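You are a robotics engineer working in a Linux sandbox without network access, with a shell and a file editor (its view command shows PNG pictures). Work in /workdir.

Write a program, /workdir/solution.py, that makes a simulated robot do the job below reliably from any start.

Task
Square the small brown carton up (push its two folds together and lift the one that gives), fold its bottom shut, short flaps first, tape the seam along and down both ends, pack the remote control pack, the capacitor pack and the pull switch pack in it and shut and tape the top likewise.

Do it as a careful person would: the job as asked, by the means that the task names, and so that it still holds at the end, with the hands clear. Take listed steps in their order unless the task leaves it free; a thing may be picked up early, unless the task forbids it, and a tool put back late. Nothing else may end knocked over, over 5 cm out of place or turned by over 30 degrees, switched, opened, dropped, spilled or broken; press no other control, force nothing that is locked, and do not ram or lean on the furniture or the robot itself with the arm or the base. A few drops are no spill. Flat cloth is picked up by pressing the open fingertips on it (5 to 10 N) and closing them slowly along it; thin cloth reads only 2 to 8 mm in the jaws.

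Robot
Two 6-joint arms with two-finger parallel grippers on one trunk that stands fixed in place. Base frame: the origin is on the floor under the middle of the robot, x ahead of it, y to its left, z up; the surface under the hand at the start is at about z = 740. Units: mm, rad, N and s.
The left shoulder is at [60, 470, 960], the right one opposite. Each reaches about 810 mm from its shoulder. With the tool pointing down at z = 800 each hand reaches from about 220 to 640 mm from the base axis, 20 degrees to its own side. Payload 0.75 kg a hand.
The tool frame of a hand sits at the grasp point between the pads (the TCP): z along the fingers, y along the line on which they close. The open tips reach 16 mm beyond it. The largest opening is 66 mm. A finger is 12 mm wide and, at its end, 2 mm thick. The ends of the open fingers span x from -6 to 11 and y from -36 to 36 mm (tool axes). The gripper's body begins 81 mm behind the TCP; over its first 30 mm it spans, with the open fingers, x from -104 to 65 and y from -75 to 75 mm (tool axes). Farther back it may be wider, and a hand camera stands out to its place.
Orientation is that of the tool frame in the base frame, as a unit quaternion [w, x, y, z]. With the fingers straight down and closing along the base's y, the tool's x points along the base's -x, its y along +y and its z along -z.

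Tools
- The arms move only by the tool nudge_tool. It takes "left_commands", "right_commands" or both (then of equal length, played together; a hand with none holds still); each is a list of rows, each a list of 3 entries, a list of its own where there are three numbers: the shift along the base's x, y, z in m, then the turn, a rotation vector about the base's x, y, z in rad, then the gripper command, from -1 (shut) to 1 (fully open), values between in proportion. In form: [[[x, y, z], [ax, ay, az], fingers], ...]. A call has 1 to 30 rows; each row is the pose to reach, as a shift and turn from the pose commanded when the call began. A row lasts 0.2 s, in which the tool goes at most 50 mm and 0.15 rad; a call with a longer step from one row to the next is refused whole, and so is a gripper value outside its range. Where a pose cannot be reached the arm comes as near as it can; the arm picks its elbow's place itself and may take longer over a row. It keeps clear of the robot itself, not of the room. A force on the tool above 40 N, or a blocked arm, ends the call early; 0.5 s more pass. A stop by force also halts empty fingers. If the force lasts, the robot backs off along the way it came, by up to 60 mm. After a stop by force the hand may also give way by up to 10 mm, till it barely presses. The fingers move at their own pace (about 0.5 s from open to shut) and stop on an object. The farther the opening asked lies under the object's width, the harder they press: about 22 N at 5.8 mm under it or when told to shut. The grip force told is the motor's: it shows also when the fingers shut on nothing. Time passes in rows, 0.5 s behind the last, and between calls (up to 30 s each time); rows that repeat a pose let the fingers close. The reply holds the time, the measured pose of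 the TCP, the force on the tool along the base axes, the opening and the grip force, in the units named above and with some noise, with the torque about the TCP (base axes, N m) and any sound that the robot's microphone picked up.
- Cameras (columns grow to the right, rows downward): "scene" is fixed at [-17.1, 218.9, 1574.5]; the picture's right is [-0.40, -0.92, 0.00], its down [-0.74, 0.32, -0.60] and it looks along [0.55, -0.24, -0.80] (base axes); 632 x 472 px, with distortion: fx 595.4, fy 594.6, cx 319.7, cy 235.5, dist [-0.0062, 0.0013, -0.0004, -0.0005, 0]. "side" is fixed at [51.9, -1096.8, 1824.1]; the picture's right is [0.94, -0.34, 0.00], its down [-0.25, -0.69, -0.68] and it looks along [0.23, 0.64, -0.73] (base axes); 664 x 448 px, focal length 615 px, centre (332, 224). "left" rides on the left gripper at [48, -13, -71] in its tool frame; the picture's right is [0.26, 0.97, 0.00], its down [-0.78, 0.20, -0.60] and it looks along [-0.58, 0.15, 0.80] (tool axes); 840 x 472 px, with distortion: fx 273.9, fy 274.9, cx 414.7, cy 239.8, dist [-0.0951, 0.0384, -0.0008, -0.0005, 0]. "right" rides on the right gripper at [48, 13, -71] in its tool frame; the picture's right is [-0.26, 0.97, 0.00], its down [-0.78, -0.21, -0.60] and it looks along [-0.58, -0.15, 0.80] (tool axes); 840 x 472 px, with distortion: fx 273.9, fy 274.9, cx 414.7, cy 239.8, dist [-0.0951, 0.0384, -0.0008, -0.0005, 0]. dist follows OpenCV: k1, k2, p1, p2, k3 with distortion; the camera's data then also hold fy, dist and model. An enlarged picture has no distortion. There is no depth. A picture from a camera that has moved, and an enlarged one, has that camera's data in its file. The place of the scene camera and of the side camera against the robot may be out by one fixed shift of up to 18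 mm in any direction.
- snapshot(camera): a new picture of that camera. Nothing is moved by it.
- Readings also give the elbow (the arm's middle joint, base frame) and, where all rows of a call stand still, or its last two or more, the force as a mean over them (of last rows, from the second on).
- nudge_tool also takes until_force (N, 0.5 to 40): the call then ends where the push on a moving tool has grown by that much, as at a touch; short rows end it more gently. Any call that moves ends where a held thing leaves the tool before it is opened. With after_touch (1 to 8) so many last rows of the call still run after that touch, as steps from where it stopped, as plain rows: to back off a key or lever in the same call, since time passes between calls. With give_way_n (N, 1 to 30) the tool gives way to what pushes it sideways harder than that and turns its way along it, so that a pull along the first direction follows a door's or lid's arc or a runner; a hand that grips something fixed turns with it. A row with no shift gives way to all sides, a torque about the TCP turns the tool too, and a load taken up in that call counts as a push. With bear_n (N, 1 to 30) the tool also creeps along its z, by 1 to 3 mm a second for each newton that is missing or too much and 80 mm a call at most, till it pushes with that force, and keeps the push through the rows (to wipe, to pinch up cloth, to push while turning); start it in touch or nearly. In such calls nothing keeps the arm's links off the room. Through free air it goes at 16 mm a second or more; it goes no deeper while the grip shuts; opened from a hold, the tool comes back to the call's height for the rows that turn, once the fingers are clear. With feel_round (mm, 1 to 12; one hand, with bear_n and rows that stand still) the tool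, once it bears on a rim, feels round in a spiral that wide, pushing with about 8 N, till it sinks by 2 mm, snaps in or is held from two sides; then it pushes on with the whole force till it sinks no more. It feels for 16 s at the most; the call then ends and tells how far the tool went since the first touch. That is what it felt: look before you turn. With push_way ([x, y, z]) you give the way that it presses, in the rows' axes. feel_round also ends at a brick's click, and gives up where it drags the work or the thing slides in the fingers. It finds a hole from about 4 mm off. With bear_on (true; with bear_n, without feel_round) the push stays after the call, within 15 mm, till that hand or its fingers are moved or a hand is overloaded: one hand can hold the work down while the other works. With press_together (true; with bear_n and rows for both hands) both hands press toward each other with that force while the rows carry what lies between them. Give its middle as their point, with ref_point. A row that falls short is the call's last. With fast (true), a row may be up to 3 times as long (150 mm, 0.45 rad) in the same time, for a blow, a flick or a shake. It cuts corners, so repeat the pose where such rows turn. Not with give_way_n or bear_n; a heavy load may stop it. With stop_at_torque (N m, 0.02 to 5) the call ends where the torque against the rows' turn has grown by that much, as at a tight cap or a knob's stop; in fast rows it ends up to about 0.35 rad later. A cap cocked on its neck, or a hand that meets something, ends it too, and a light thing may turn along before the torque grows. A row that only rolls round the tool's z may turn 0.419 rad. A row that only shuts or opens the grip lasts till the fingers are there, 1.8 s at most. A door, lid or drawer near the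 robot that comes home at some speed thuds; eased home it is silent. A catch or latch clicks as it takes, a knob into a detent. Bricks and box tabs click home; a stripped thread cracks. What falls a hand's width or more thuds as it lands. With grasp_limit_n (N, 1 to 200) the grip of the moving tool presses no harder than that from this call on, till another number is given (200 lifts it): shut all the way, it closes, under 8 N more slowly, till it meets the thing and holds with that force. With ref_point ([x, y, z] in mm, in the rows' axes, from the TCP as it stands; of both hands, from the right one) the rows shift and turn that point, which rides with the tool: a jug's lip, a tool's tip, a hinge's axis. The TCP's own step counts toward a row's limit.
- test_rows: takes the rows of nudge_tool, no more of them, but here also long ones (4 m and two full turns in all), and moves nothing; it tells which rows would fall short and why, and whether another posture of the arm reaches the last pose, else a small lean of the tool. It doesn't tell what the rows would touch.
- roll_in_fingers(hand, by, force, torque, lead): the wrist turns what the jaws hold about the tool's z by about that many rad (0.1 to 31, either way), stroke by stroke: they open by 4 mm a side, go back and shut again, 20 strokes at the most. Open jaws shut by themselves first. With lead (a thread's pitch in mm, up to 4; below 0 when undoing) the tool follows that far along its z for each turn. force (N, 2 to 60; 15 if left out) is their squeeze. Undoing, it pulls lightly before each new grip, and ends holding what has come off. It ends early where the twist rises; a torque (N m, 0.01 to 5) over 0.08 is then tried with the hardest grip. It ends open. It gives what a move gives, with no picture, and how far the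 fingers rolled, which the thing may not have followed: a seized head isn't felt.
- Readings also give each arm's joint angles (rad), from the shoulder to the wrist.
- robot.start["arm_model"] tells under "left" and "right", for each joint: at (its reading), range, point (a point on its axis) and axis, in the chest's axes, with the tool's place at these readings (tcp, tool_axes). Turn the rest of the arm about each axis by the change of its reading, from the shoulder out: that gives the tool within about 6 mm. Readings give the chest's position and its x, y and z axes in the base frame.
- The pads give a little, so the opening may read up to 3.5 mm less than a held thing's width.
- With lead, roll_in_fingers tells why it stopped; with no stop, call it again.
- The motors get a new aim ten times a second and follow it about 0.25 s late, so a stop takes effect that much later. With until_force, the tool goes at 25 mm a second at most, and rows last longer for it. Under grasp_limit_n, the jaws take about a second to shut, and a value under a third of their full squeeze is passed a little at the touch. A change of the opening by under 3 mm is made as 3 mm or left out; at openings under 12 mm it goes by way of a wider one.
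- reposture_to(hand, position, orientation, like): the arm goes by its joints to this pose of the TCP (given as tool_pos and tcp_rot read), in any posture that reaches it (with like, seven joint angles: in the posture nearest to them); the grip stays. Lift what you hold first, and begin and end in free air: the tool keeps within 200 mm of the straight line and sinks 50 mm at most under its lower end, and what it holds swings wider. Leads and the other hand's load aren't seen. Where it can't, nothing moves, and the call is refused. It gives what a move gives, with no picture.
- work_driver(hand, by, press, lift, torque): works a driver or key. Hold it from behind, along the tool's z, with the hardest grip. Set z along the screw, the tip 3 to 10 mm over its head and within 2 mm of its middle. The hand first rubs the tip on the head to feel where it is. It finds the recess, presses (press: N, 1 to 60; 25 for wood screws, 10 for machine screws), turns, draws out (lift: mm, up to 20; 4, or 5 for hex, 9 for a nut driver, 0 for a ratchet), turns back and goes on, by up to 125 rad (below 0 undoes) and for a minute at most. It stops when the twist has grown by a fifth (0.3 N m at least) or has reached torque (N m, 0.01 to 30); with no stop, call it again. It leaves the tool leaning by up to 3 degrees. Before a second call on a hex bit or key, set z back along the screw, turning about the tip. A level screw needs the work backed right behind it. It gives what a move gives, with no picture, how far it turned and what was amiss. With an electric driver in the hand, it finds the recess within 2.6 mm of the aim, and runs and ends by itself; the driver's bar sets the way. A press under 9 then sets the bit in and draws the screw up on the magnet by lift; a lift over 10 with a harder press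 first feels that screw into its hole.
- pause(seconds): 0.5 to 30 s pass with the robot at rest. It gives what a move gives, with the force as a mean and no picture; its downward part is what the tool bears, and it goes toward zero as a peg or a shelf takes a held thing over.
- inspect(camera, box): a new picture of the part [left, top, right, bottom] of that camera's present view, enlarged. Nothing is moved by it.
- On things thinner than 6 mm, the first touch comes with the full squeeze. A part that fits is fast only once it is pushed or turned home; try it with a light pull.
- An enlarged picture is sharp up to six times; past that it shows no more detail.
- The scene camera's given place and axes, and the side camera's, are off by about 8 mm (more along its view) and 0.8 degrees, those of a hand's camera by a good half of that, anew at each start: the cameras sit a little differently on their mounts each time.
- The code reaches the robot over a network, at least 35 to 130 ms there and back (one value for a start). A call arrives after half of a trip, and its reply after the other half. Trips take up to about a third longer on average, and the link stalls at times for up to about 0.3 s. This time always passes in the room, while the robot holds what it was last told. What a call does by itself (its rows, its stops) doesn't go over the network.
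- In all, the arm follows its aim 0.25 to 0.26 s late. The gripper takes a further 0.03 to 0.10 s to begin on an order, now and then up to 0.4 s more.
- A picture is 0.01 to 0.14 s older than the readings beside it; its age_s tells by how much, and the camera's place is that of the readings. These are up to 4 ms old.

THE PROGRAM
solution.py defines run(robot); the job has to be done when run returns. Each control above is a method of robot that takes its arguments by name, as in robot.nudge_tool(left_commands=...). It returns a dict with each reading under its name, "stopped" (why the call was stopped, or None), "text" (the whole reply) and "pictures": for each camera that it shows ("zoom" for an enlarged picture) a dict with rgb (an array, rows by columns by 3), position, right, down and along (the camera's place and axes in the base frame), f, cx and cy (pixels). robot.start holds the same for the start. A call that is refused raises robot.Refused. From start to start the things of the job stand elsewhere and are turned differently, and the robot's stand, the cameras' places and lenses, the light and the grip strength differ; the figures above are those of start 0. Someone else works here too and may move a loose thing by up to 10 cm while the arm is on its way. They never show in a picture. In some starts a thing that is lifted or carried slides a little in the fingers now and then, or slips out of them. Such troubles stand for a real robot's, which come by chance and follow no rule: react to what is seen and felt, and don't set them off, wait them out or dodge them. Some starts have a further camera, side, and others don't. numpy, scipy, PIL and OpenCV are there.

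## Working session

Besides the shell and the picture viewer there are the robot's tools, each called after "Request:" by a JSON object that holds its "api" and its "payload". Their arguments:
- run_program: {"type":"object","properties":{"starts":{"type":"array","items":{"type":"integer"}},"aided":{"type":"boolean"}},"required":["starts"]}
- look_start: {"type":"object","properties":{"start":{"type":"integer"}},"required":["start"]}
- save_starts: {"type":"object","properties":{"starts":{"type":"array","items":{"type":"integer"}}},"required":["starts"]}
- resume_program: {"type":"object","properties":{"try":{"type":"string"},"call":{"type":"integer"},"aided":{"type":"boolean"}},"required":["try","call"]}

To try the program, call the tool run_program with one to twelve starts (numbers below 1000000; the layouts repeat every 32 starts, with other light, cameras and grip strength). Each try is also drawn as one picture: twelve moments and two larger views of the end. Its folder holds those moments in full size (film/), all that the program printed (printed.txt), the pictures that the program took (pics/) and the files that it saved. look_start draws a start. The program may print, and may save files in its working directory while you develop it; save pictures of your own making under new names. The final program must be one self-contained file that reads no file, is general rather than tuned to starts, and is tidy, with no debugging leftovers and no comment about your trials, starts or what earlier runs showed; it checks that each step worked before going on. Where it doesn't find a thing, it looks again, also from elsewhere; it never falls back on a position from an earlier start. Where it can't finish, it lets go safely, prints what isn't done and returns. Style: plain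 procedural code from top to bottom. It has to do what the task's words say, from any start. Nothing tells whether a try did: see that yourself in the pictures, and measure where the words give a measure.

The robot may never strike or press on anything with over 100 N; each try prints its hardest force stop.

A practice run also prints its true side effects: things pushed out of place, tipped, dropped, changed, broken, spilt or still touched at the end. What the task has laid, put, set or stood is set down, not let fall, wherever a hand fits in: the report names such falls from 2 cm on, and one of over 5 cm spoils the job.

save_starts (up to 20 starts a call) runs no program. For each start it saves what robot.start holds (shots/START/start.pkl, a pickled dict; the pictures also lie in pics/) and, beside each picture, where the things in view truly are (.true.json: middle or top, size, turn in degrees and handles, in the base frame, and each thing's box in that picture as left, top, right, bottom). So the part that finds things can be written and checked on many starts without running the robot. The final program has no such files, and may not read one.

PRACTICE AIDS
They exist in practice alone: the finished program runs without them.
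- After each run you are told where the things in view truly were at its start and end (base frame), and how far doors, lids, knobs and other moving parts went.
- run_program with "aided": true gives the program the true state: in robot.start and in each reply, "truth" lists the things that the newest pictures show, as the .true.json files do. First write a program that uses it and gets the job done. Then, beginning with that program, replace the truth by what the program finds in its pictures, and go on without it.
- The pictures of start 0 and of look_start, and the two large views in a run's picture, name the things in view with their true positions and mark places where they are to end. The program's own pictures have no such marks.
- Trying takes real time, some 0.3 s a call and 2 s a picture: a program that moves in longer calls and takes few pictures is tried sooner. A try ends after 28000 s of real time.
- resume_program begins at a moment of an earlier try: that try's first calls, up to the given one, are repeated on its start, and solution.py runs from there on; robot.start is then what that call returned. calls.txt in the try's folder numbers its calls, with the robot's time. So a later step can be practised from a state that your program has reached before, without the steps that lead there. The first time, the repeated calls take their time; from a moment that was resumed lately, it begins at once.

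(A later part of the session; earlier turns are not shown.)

```bash
cd /workdir; ls; wc -l src/*.py; cat tools/b.sh
```

```text
__pycache__
dev
pics
runs
shots
solution.py
src
start0
tools
view
   32 src/dev0.py
  111 src/dev1.py
  345 src/p1_base.py
  484 src/p2_vision.py
  386 src/p3_steps.py
  304 src/p4_tape.py
  126 src/p5_job.py
   20 src/x1.py
   19 src/x2.py
    3 src/x3.py
   68 src/x4.py
 1898 total
#!/bin/bash
# b.sh files... : dev build = src/p*.py + dev0 + files
cd /workdir; cat src/p[0-9]_*.py src/dev0.py "$@" > solution.py; python3 -m py_compile solution.py && echo ok
```

```bash
cd /workdir; cat src/p1_base.py
```

```text
"""Erects a small carton, tapes its bottom, packs three packs in it and tapes its top.

Units are mm, N and degrees (joint angles in rad), in the robot's base frame.
"""
import cv2
import numpy as np
from scipy.optimize import least_squares
from scipy.spatial.transform import Rotation

# ---------------------------------------------------------------- geometry


def V(*a):
    return np.array(a, float)


O, X, Y, Z = V(0, 0, 0), V(1, 0, 0), V(0, 1, 0), V(0, 0, 1)
TABLE = 740.0
norm = np.linalg.norm


def unit(v):
    return np.asarray(v, float) / norm(v)


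def sind(d):
    return np.sin(np.radians(d))


def cosd(d):
    return np.cos(np.radians(d))


def wrap(d, period=360):
    return (d + period / 2) % period - period / 2


def rotvec(v):
    return cv2.Rodrigues(np.asarray(v, float))[0]


def logrot(R):
    return Rotation.from_matrix(R).as_rotvec()


def turn(axis, d):
    return rotvec(unit(axis) * np.radians(d))


def ry(d):
    c, s = cosd(d), sind(d)
    return np.array([[c, 0, s], [0, 1, 0], [-s, 0, c]])


def rz(d):
    c, s = cosd(d), sind(d)
    return np.array([[c, -s, 0], [s, c, 0], [0, 0, 1]])


def heading(d):
    return V(cosd(d), sind(d), 0)


def frame(z, y):
    """Tool axes with the fingers along z, closing as nearly along y as they can."""
    z = unit(z)
    y = unit(y - z * (y @ z))
    return np.column_stack([np.cross(y, z), y, z])


def lean(d, by, roll=0):
    """Tool axes that point down, leaning `by` toward the level direction d, jaws across d."""
    return frame(unit(d) * sind(by) - Z * cosd(by), np.cross(Z, d)) @ rz(roll)


def grid(*axes):
    return np.stack(np.meshgrid(*axes, indexing='ij'), -1).reshape(-1, len(axes)).astype(float)


# ---------------------------------------------------------------- arm model

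HANDS = ('left', 'right')
SIDE = {'left': 1, 'right': -1}
SHOULDER = {'left': V(60, 470, 960), 'right': V(60, -470, 960)}
MIRROR = {'left': V(-1, 1, 1, -1, 1, -1), 'right': V(1, 1, 1, 1, 1, 1)}
UPPER_ARM, ELBOW_BEND, FOREARM, HAND = 305.9, 0.196, 300.0, 199.7
JOINT_MIN = V(-3.054, -1.815, 0.035, -3.054, -1.832, -3.054)
JOINT_MAX = V(3.054, 1.221, 3.106, 3.054, 2.199, 3.054)
STIFFNESS = V(80, 280, 270, 70, 140, 10) * 1000          # N mm / rad
FRICTION = V(.0024, .0117, .0096, .0038, .0043, .0034)   # rad by which a joint trails
REACH = 598                                              # shoulder to wrist
TIP = V(0, 0, 16)


def forward(h, a):
    """TCP, tool axes, Jacobian and the joints' places for six joint angles."""
    a = np.degrees(a)
    R1 = rz(a[0])
    shoulder = SHOULDER[h]
    elbow = shoulder + R1 @ ry(a[1] + np.degrees(ELBOW_BEND))[:, 2] * UPPER_ARM
    R3 = R1 @ ry(a[1] + a[2])
    wrist = elbow + R3[:, 2] * FOREARM
    R4 = R3 @ rz(a[3])
    R = R4 @ ry(a[4]) @ rz(a[5])
    p = wrist + R[:, 2] * HAND
    axes = np.array([Z, R1[:, 1], R1[:, 1], R3[:, 2], R4[:, 1], R[:, 2]])
    joints = np.array([shoulder, shoulder, elbow, wrist, wrist, wrist])
    return p, R, np.vstack([np.cross(axes, p - joints).T, axes.T]), joints


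def tool(h, a):
    return forward(h, a)[:2]


def wrist_reach(h, p, R):
    return norm(p - R[:, 2] * HAND - SHOULDER[h])


def drawn_in(h, p, R):
    """The pose, brought toward the shoulder on the level as far as it takes to be within easy reach."""
    d = p - R[:, 2] * HAND - SHOULDER[h]
    return p - unit(d * (1, 1, 0)) * max(0, norm(d[:2]) - np.sqrt((REACH - 18) ** 2 - d[2] ** 2)), R


def inverse(h, p, R, flipped):
    """Joint angles for a pose, with the wrist bent one way or, flipped, the other."""
    d = p - R[:, 2] * HAND - SHOULDER[h]
    elbow = np.arccos(np.clip((d @ d - UPPER_ARM ** 2 - FOREARM ** 2) / (2 * UPPER_ARM * FOREARM), -1, 1))
    rise = np.arctan2(np.hypot(d[0], d[1]), d[2])
    rise -= np.arctan2(FOREARM * np.sin(elbow), UPPER_ARM + FOREARM * np.cos(elbow))
    a1, a2, a3 = np.arctan2(d[1], d[0]), rise - ELBOW_BEND, elbow + ELBOW_BEND
    M = (rz(np.degrees(a1)) @ ry(np.degrees(a2 + a3))).T @ R
    s = -1 if flipped else 1
    return V(a1, a2, a3, np.arctan2(s * M[1, 2], s * M[0, 2]), s * np.arccos(np.clip(M[2, 2], -1, 1)),
             np.arctan2(s * M[2, 1], -s * M[2, 0]))


def inverse_near(h, p, R, near):
    """The joint angles for a pose that follow on from `near` without a jump."""
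    both = [inverse(h, p, R, flipped) for flipped in (False, True)]
    for a in both:
        a[[3, 5]] = near[[3, 5]] + wrap(a[[3, 5]] - near[[3, 5]], 2 * np.pi)
    return min(both, key=lambda a: np.abs(a - near).sum())


def reachable(h, p, R, a):
    return wrist_reach(h, p, R) < REACH and np.all(a > JOINT_MIN) and np.all(a < JOINT_MAX)


def sag(h, a):
    """How far the arm's own weight turns each joint from its command."""
    p, _, J, joints = forward(h, a)

    def moment(d):
        return np.cross(d, -Z * 1e-6) @ J[3:]
    return (moment(joints[2] - joints[0]) * V(0, 23, 0, 0, 0, 0)
            + moment(joints[3] - joints).diagonal() * V(0, 30.4, 28, 0, 0, 0)
            + moment(p - joints[3]) * V(0, 13.6, 12.5, 38, 18.3, 0))


# ---------------------------------------------------------------- motion
# A waypoint is (TCP, tool axes, grip, push); None, or a short tuple, keeps what there is.
# The push is a force on the world, made by commanding the soft joints that much too far.

STATE = {}
ARM = {h: {} for h in HANDS}


def call(name, **arguments):
    """One robot call; keeps its readings and what was heard."""
    reply = getattr(STATE['robot'], name)(**arguments)
    if 'left_tool_pos' in reply:
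        take_readings(reply)
    STATE['heard'] += ' '.join(line for line in reply['text'].split('\n') if line.startswith('heard'))
    return reply


def take_readings(reply):
    for h, arm in ARM.items():
        w, x, y, z = reply[h + '_tcp_rot']
        told = V(*reply[h + '_joint angles'])[[0, 1, 3, 4, 5, 6]] * MIRROR[h]
        finer = inverse_near(h, V(*reply[h + '_tool_pos']), Rotation.from_quat([x, y, z, w]).as_matrix(), told)
        arm['read'] = finer if np.abs(finer - told).max() < .004 else told
        arm['p'], arm['R'] = tool(h, arm['read'] + arm['offset'])
        arm['opening'], arm['force'] = reply[h + '_opening'], V(*reply[h + '_force'])


def begin(robot):
    STATE.clear()
    STATE.update(robot=robot, heard='')
    for arm in ARM.values():
        arm.clear()
        arm.update(offset=np.zeros(6), holds=[], grip=1.0, push_at=O, load=0.0, load_at=O)
    take_readings(robot.start)
    for h in HANDS:
        hold_still(h)


def set_aim(h, a, **more):
    ARM[h].update(aim=a, **more)
    ARM[h]['aim_p'], ARM[h]['aim_R'] = tool(h, a)


def reposture(h, a, trail):
    arm = ARM[h]
    command = a - arm['offset'] - sag(h, a) + trail + lead(h, a, O)
    p, R = tool(h, command)
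    x, y, z, w = Rotation.from_matrix(R).as_quat()
    reply = call('reposture_to', hand=h, position=p.tolist(), orientation=[float(v) for v in (w, x, y, z)],
                 like=np.insert(command * MIRROR[h], 2, 0).tolist())
    set_aim(h, a, command=(p, R), trail=trail, trim=np.zeros(6), push=O)
    return reply


def hold_still(h):
    """Makes the place where the arm is its aim, with no push."""
    reposture(h, ARM[h]['read'] + ARM[h]['offset'], np.zeros(6))


def lead(h, a, push):
    """The joint offsets that give this push and bear the load in the hand."""
    arm = ARM[h]
    _, R, J, _ = forward(h, a)
    pairs = (push, arm['push_at']), (Z * arm['load'], arm['load_at'])
    return sum(J.T @ np.r_[f, np.cross(R @ r, f)] for f, r in pairs) / STIFFNESS


def command_rows(h, rows):
    """nudge_tool rows for rows of (joint angles, grip, push), and the arm's state behind them."""
    arm = ARM[h]
    p0, R0 = last_p, last_R = arm['command']
    before, trail = arm['aim'] + lead(h, arm['aim'], arm['push']), arm['trail']
    out = []
    for a, grip, push in rows:
        led = a + lead(h, a, push)
        trail, before = np.clip(trail + 4 * (led - before), -FRICTION, FRICTION), led
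        p, R = tool(h, led - arm['offset'] - sag(h, a) + trail + arm['trim'])
        step, spin = p - last_p, logrot(R @ last_R.T)
        last_p = last_p + step * min(1, 49.5 / (norm(step) + 1e-9))
        last_R = rotvec(spin * min(1, .148 / (norm(spin) + 1e-9))) @ last_R
        out.append([((last_p - p0) / 1000).tolist(), logrot(last_R @ R0.T).tolist(), float(grip)])
    return out, dict(a=a, command=(last_p, last_R), trail=trail, grip=grip, push=push)


def play(rows, **options):
    for i in range(0, len(next(iter(rows.values()))), 30):
        made = {h: command_rows(h, rows[h][i:i + 30]) for h in rows}
        reply = call('nudge_tool', **{h + '_commands': made[h][0] for h in rows}, **options)
        for h in rows:
            set_aim(h, **made[h][1])
        if reply['stopped']:
            for h in HANDS:
                hold_still(h)
            raise RuntimeError('an arm was stopped: ' + str(reply['stopped']))


def plan_rows(ways, step, spin, by_joints):
    """Rows of (joint angles, grip, push) that take the hands through their waypoints together."""
    now = {h: (ARM[h]['aim_p'], ARM[h]['aim_R'], ARM[h]['grip'], ARM[h]['push']) for h in ways}
    angles = {h: ARM[h]['aim'] for h in ways}
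    rows = {h: [] for h in ways}
    for goals in zip(*ways.values()):
        goal = {h: tuple(old if new is None else new for old, new in zip(now[h], tuple(g) + (None,) * 3))
                for h, g in zip(ways, goals)}
        tracks, count = {}, 1
        for h in ways:
            (p0, R0), (p1, R1) = now[h][:2], goal[h][:2]
            track = [angles[h]]
            end = inverse(h, p1, R1, angles[h][4] < 0)
            for u in np.linspace(0, 1, 13)[1:]:
                if by_joints:
                    a = angles[h] + (end - angles[h]) * u
                    p, R = (p1, R1) if u == 1 else tool(h, a)
                else:
                    p, R = p0 + (p1 - p0) * u, rotvec(logrot(R1 @ R0.T) * u) @ R0
                    a = inverse_near(h, p, R, track[-1])
                if not reachable(h, p, R, a):
                    raise RuntimeError('the %s arm cannot reach %s' % (h, np.round(p)))
                pa, Ra = tool(h, track[-1])
                need = max(norm(p - pa) / step, norm(logrot(R @ Ra.T)) / spin, np.abs(a - track[-1]).max() / .16)
                count = max(count, int(np.ceil(12 * need - 1e-3)))
                track.append(a)
            tracks[h] = np.array(track)
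        for h in ways:
            for u in np.arange(1, count + 1) / count:
                angles[h] = V(*[np.interp(u * 12, range(13), column) for column in tracks[h].T])
                rows[h].append((angles[h], goal[h][2], now[h][3] + (goal[h][3] - now[h][3]) * u))
        now = goal
    return rows


def move(left=None, right=None, step=30, spin=.11, dwell=0, by_joints=False, **options):
    """Takes one hand or both through lists of waypoints, at `step` mm a row at the most."""
    ways = {h: way for h, way in zip(HANDS, (left, right)) if way}
    rows = plan_rows(ways, step, spin, by_joints)
    play({h: r + r[-1:] * dwell for h, r in rows.items()}, **options)


def go(h, *waypoints, **options):
    move(**{h: list(waypoints)}, **options)


def both(*pairs, **options):
    move([pair[0] for pair in pairs], [pair[1] for pair in pairs], **options)


def shift(h, d, **options):
    go(h, (ARM[h]['aim_p'] + d, None, None, O), **options)


def set_grip(h, grip, dwell=1, **options):
    go(h, (None, None, grip), dwell=dwell, **options)


def swing(h, p, R, grip=None, flipped=False):
    """Goes to a pose in free air by the joints, whatever posture the arm is in."""
    arm = ARM[h]
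    a = inverse(h, p, R, flipped)
    if not reachable(h, p, R, a):
        raise RuntimeError('the %s arm cannot reach %s' % (h, np.round(p)))
    if grip is not None and grip != arm['grip']:
        set_grip(h, grip, 0)
    reply = reposture(h, a, np.clip(4 * (a - arm['aim']), -FRICTION, FRICTION))
    if reply['stopped'] or np.abs(arm['read'] + arm['offset'] - a).max() > .1:
        hold_still(h)
        raise RuntimeError('the %s arm did not get to %s' % (h, np.round(p)))


def settle(*hands):
    """Corrects what the arms, in free air, are short of their aims."""
    hands = [h for h in hands if norm(ARM[h]['p'] - ARM[h]['aim_p']) > 1.5]
    for h in hands:
        arm = ARM[h]
        error = arm['aim'] - arm['offset'] - arm['read']
        taken_up = np.sign(error) * FRICTION * np.where(error * arm['trail'] > 0, 1, .7)
        arm['trail'] = np.where(np.abs(error) > .002, taken_up, arm['trail'])
        arm['trim'] = arm['trim'] + error * .7
    if hands:
        play({h: [(ARM[h]['aim'], ARM[h]['grip'], ARM[h]['push'])] for h in hands})


def wait(seconds):
    call('pause', seconds=seconds)
```

```bash
cd /workdir; cat src/p4_tape.py
```

```text
# ---------------------------------------------------------------- the tape gun

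ROLLER = V(139.5, -47.5, 0)    # in the gun's axes
GUN_WEIGHT = 3.4
HELD_GUN = blocks(((-90, -16.5, 0), 0, (63, 10, 15)), *[((35, 9, 0), by, (53.8, 7.1, 24)) for by in range(0, 180, 15)])


def gun_in_hand(swung, grasp):
    """The gun's middle and axes in the tool's axes, hanging by that angle from a grasp point on its handle."""
    axes = np.array([[cosd(swung), 0, sind(swung)], [0, -1, 0], [sind(swung), 0, -cosd(swung)]]).T
    return -axes @ grasp, axes


def carry_gun(middle, axes):
    STATE['gun'] = middle, axes
    ARM['left'].update(push_at=middle + axes @ ROLLER, load=GUN_WEIGHT, load_at=middle + axes @ V(25, 0, -5))


def gun_pose(roller, way, forward_by):
    """The left hand's pose with the roller at a point, the nose down and the handle leaning along `way`."""
    middle, axes = STATE['gun']
    nose, axle = -Z * cosd(forward_by) - way * sind(forward_by), np.cross(Z, way)
    gun = np.column_stack([nose, np.cross(axle, nose), axle])
    R = gun @ axes.T
    return roller - gun @ ROLLER - R @ middle, R


def gun_grasp(place, up=0):
    nose = heading(place[2])
    side = np.cross(Z, nose)
    return V(*place[:2], TABLE + 23 + up) - nose * 43 - side * 16.5, frame(-Z, -side)


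def held_gun_outline(view, shape):
    """The handle's and the roll's outline, and the near rim of the roll's face."""
    block, local, _ = outline(view, shape, 10)
    rim = [[heading(a + by) * r + (125, 25.5, 24) for by, r in ((-5, 54), (5, 54), (0, 53))] for a in range(120, 225, 10)]
    return np.r_[block, [0] * len(rim)], np.vstack([local, rim]), np.arange(len(block) + len(rim)) < len(block)


def see_gun_in_hand():
    """Finds how the gun hangs in the left hand: how far swung, where gripped, how twisted and pried."""
    def hanging(x):
        middle, axes = gun_in_hand(x[0], V(x[1], -17, x[2]))
        askew = rotvec(axes @ np.radians([x[3], 0, x[4]]))
        return askew @ middle, askew @ axes

    def model(x, view):
        middle, axes = hanging(x)
        return moved(HELD_GUN, arm['R'] @ axes, O, arm['p'] + arm['R'] @ middle)
    arm, view = ARM['left'], dict(snapshot('left'), hidden=False)
    x, met, _ = max((refine([view], model, V(*guess, -1, 0), V(3, 6, 6, 4, 1.5), V(1, -1, 0), (24, 12, 6, 3), held_gun_outline)
                     for guess in ((48, -52, -13), (48, -40, -10), (48, -62, -15), (41, -50, 10))), key=lambda fit: fit[1])
    if met < .3 or x[2] > 3:
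        raise RuntimeError('the tape gun does not hang in the hand as it should')
    carry_gun(*hanging(x))


def take_gun():
    """Takes the gun by its handle, lightly at first, so that it swings nose down against the hand."""
    for attempt in range(4):
        place = find_thing(GUN, STATE['things'][GUN], 130)
        swing('left', *gun_grasp(place, 150), .6)
        go('left', gun_grasp(place, 70))
        settle('left')
        seen = fit_thing(GUN, [snapshot('left')], place, 20, 0)
        if seen is None or norm(seen - place) > 8:
            shift('left', Z * 150)
            continue
        go('left', gun_grasp(seen), step=12)
        settle('left')
        set_grip('left', -1, 2, grasp_limit_n=13)
        if not 12 < ARM['left']['opening'] < 29:
            set_grip('left', .6)
            shift('left', Z * 200)
            continue
        STATE.setdefault('gun_home', seen)
        STATE['gun'] = gun_in_hand(0, V(-42, -16.5, -7))
        shift('left', Z * 135, step=12)
        set_grip('left', -1, 3, grasp_limit_n=200)
        shift('left', Z * 100, step=20)
        see_gun_in_hand()
        go('left', gun_pose(V(400, 330, 900), Y, 0), by_joints=True)
        return
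    raise RuntimeError('the tape gun could not be taken')


def put_gun_back():
    """Sets the gun's nose on the table where it lay and lowers the handle about it."""
    def handle(angle, up=0):
        return nose_tip + Z * up + turn(np.cross(Z, nose), angle) @ (Z * 21 - nose * 195), R
    place = STATE['gun_home']
    nose, R = heading(place[2]), gun_grasp(place)[1]
    nose_tip = gun_grasp(place, -22)[0] + nose * 190
    go('left', (*gun_pose(V(400, 330, 930), Y, 0), None, O), by_joints=True)
    go('left', handle(45, 60), by_joints=True)
    go('left', handle(45, 10), step=12)
    ARM['left'].update(push_at=O, load=1.5)
    go('left', handle(45), handle(39), handle(29), step=8, grasp_limit_n=13)
    ARM['left'].update(load=0)
    go('left', handle(20), handle(10), handle(0), step=8, dwell=1)
    set_grip('left', .5, 2, grasp_limit_n=200)
    del STATE['gun']
    STATE['things'][GUN] = place
    shift('left', Z * 150)


def pressing_pose(carton, along, across, up, press=0, forward=0, turned=30, by=25):
    """The open right hand over the carton's top."""
    R = lean(rz(turned) @ carton['along'], by, 180)
    tip = carton['middle'] + carton['along'] * along + carton['across'] * across + Z * (57 + up)
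    return tip - R @ TIP, R, 1, carton['along'] * forward - Z * press


def run_tape(carton, held, aside):
    """Rolls the tape up the near end, along the seam and down the far end, and cuts it there.

    `held` is the carton as it stood when the right hand took over its flaps. The roller's places are
    in the carton's axes. Where tape is laid it rips; where it isn't, the roller tries a little to the side.
    """
    def roller(along, up, forward_by, push=0, press=0):
        point = carton['middle'] + axes @ (V(along, 0, up) + amiss)
        return (*gun_pose(point, t, forward_by), None, t * push - Z * press)

    def roller_place():
        return (ARM['left']['p'] + ARM['left']['R'] @ ARM['left']['push_at'] - carton['middle']) @ axes

    def roll(*stations, **options):
        go('left', *[roller(*station) for station in stations], **{'step': 8, **options})

    def roll_near(*stations, step=8):
        both(*[(roller(along, up, 0, push), holding_pose(held, 0, 20, max(0, push - 1.5)))
               for along, up, push in stations], step=step, dwell=1)

    def roll_far(*stations, step=6):
        both(*[(roller(*station), pressing_pose(carton, -80, -20, 0, 20, -.8 * station[3])) for station in stations],
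             step=step, dwell=1)
    t, axes, amiss = carton['along'], rz(carton['yaw']), V(0, aside, 0)
    corner = V(*(carton['middle'] + axes @ V(-160, 130, 0))[:2], 950)
    go('left', *[drawn_in('left', *pose[:2]) for pose in (
        gun_pose(V(260, 230, 980), heading(50), 0), gun_pose(corner, t, 0), roller(-150, 65, 3))])
    see_gun_in_hand()
    roll((-145, 4, 0), step=20)
    settle('left')
    for push, more in ((6, 0), (7, 8), (7, -8), (9, 0)):
        STATE['heard'], amiss[:2] = '', (0, aside + more)
        roll_near((-140, 4, 0), (-128, 4, 0), (-126, 4, 5))
        amiss[0] = np.clip(roller_place()[0] + 126, -10, 12)
        roll_near((-126, 4, push), (-126, 28, push), (-126, 50, push), step=6)
        if 'rip' in STATE['heard']:
            break
        roll_near((-142, 45, 0), (-142, 4, 0), step=12)
    else:
        raise RuntimeError('the tape did not stick')
    roll_near((-126, 70, 5), (-125, 82, 3))
    amiss[0] = 0
    roll((-108, 80, 3, 1), (-104, 68, 4, 1, 5), (-85, 66, 4, 2, 7))
    go('right', holding_pose(held, 25), pressing_pose(carton, 80, -120, 90, turned=25, by=42), step=15)
    roll((-40, 66, 12, 2, 6), (0, 66, 15, 2, 6), (40, 66, 20, 2, 6), (75, 66, 30, 2, 6))
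    go('right', pressing_pose(carton, 60, -140, 90, turned=25, by=42), pressing_pose(carton, -70, -120, 60, by=30),
       *[pressing_pose(carton, -80, -20, up, press) for up, press in ((25, 0), (0, 0), (0, 20))], step=20)
    for more in (0, -9, 18):
        if more:
            roll_far((140, 40, 70, 0), (140, 95, 62, 0), step=12)
            amiss[:2] = 0, amiss[1] + more
            roll((80, 90, 55), (80, 66, 55), (80, 66, 55, 0, 6))
        roll((90, 66, 50, 2, 6), (98, 66, 62, 2, 5), dwell=1)
        amiss[2] = roller_place()[2] - 67
        for along in range(108, 139, 6):
            roll((along, 66, 62, 0, 4), step=4, dwell=1)
            if roller_place()[2] - amiss[2] < 61:
                break
        STATE['heard'], amiss[0] = '', roller_place()[0] - 125
        roll_far((125, 52, 64, -4), (125, 52, 76, -5), step=4)
        amiss[0] = roller_place()[0] - 125
        roll_far((125, 4, 76, -5), step=4)
        if 'rip' in STATE['heard']:
            break
    for forward_by in (55, 44, 38, 32, 26):
        if 'snap' not in STATE['heard']:
            roll_far((125, 16, forward_by, -5), step=8)
    roll((165, 30, 30), (175, 80, 30), step=15)
    go('right', pressing_pose(carton, -80, -20, 0), pressing_pose(carton, -80, -20, 25), step=12)
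    withdraw(60, 50)


def is_taped(carton):
    """Whether the flaps are shut and the tape runs along the seam and down both ends."""
    if carton['flaps'].min() < 70:
        return False
    c, t = carton['middle'], carton['along']
    views = [look_from(h, V(*(c + SIDE[h] * (t * 250 + carton['across'] * 80))[:2], 1070).clip(230 * X - 999 * Y),
                       c + SIDE[h] * t * 80, Z) for h in HANDS]
    seam = taped_points(sum(views, []), carton, c + Z * 54 + np.linspace(-100, 100, 11)[:, None] * t)
    ends = [taped_points(view, carton, c + SIDE[h] * t * 113.5 + V(40, 30, 22)[:, None] * Z)
            for h, view in zip(HANDS, views) if view]
    return len(ends) == 2 and seam.sum() >= 9 and np.all(ends)


# ---------------------------------------------------------------- packing

# For each pack: its place in the carton (along, across) and how hard it may be gripped.
PACKING = {'remote control pack': (25, -32, 14), 'capacitor pack': (60, 33, 11), 'pull switch pack': (-37, 33, 11)}


def pack_grasp(name, place, h, by, outward, skew, off):
    """A grasp across a pack, `off` from its middle, the hand leaning `by` along it and `outward` across it."""
    toward = heading(place[2] % 180)
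    askew = rz(SIDE[h] * skew) @ toward
    R = turn(askew, -outward) @ lean(-SIDE[h] * askew, by)
    height = max(size_of(name, place)[2] - 24, 9 + 33 * sind(outward) * cosd(by))
    return V(*place[:2], TABLE + height) + SIDE[h] * toward * off - R @ TIP, R


def pack_release(name, carton, h, off):
    along, across, _ = PACKING[name]
    t = -SIDE[h] * carton['along']
    R = turn(carton['along'], 12 * np.sign(across)) @ lean(t, 22)
    return carton['middle'] + t * (along - off - 6) + carton['across'] * across, R


def best_grasp(name, carton):
    """The merit and the figures of the grasp on a pack that is best within reach and clear of all else."""
    others, options = obstacles(name) + [carton['shape']], []
    offs = {'remote control pack': (10, 22, 34), 'capacitor pack': (12,), 'pull switch pack': (-20,)}[name]
    for h in HANDS if name == 'remote control pack' else ('right',):
        for by, outward, skew, off in grid((22, 30, 37), (0, 7, 13), (0, 12), offs):
            p, R = pack_grasp(name, STATE['things'][name], h, by, outward, skew, off)
            reach = max(wrist_reach(h, *pose) for pose in ((p, R), (p + Z * 60, R), pack_release(name, carton, h, off)))
            options.append((12 - max(0, reach - 572) / 2 - (by + 2 * outward + skew + off - offs[0] - 22) / 10,
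                            h, by, outward, skew, off))
    best = (-np.inf,)
    for merit, *grasp in sorted(options, reverse=True):
        if merit > best[0]:
            p, R = pack_grasp(name, STATE['things'][name], *grasp)
            room = min(clearance(hand_points(p + d, R), others) for d in (O, Z * 30, Z * 60, R @ Z * -35, R @ Z * -80))
            best = max(best, (merit - max(0, 12 - room), *grasp))
    return best


def packing_place(name, carton):
    """Where the carton, its long flaps spread, leaves most room to take a pack; where it stands, if that will do."""
    def merit(place):
        spread = carton_at(*place, 90, (-77, 0, -77, 0), *carton['kind'])
        return best_grasp(name, spread)[0] - 2 * (not is_at(carton, place)) - norm(place[:2] - (335, 10)) / 60
    xs = [max(x, STATE['edge'] + 70) for x in (300, 330)]
    return max([*grid(xs, np.arange(-50, 71, 30), [90]), V(*carton['fit'][:2], 90)], key=merit)


def is_packed(name, carton):
    """Whether a pack is in the carton. One that is neither there nor known on the table is sought."""
    if name in STATE['things']:
        return False
    for aside in (-60, -130):
        views = look_from('right', V(carton['middle'][0], carton['middle'][1] + aside, 1120), carton['middle'], Z + Y)
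        if any(shows_pack(view, carton, name) for view in views):
            return True
    place = find_thing(name, V(*STATE['last_held'][:2], 90, 0), 170)
    if np.all(np.abs((V(*place[:2], 0) - carton['middle']) @ rz(carton['yaw']))[:2] < (LONG / 2, WIDE / 2)):
        del STATE['things'][name]
    return name not in STATE['things']


def pack(name, carton):
    """Takes a pack from the table and sets it into the carton."""
    _, h, *grasp = best_grasp(name, carton)
    place = STATE['things'][name]
    p, R = pack_grasp(name, place, h, *grasp)
    above = drawn_in(h, p + Z * 170 - R[:, 2] * 70, R)
    swing(h, *above, 1)
    go(h, (p - R[:, 2] * 80,))
    settle(h)
    seen = fit_thing(name, [snapshot(h)], place, 20, 30, (0, 1))
    if seen is None or norm(seen - place) > 14:
        go(h, above)
        park(h)
        find_thing(name, place, 130)
        return
    STATE['things'][name], width = seen, size_of(name, seen)[1]
    p, R = pack_grasp(name, seen, h, *grasp)
    go(h, (p - R[:, 2] * 45, R))
    settle(h)
    go(h, (p,), step=12)
    settle(h)
    set_grip(h, -1, 2, grasp_limit_n=PACKING[name][2])
    if abs(ARM[h]['opening'] - width) > 8:
        raise RuntimeError('the fingers missed the ' + name)
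    del STATE['things'][name]
    STATE['pack'] = h, p, R, width
    q, Q = pack_release(name, carton, h, grasp[3])
    shift(h, Z * 60, step=12)
    go(h, drawn_in(h, V(p[0] - 30, p[1] + SIDE[h] * 10, 965), R), drawn_in(h, q + Z * 185, Q), (q + Z * 70,), step=22)
    settle(h)
    expect(carton)
    go(h, (q,), step=10)
    let_go_of_pack()
    go(h, (q + Z * 70,), drawn_in(h, q + Z * 165, Q), step=20)


def let_go_of_pack():
    h, _, _, width = STATE.pop('pack')
    STATE['last_held'] = ARM[h]['p']
    set_grip(h, (width + 7) / 33 - 1, 2)
```

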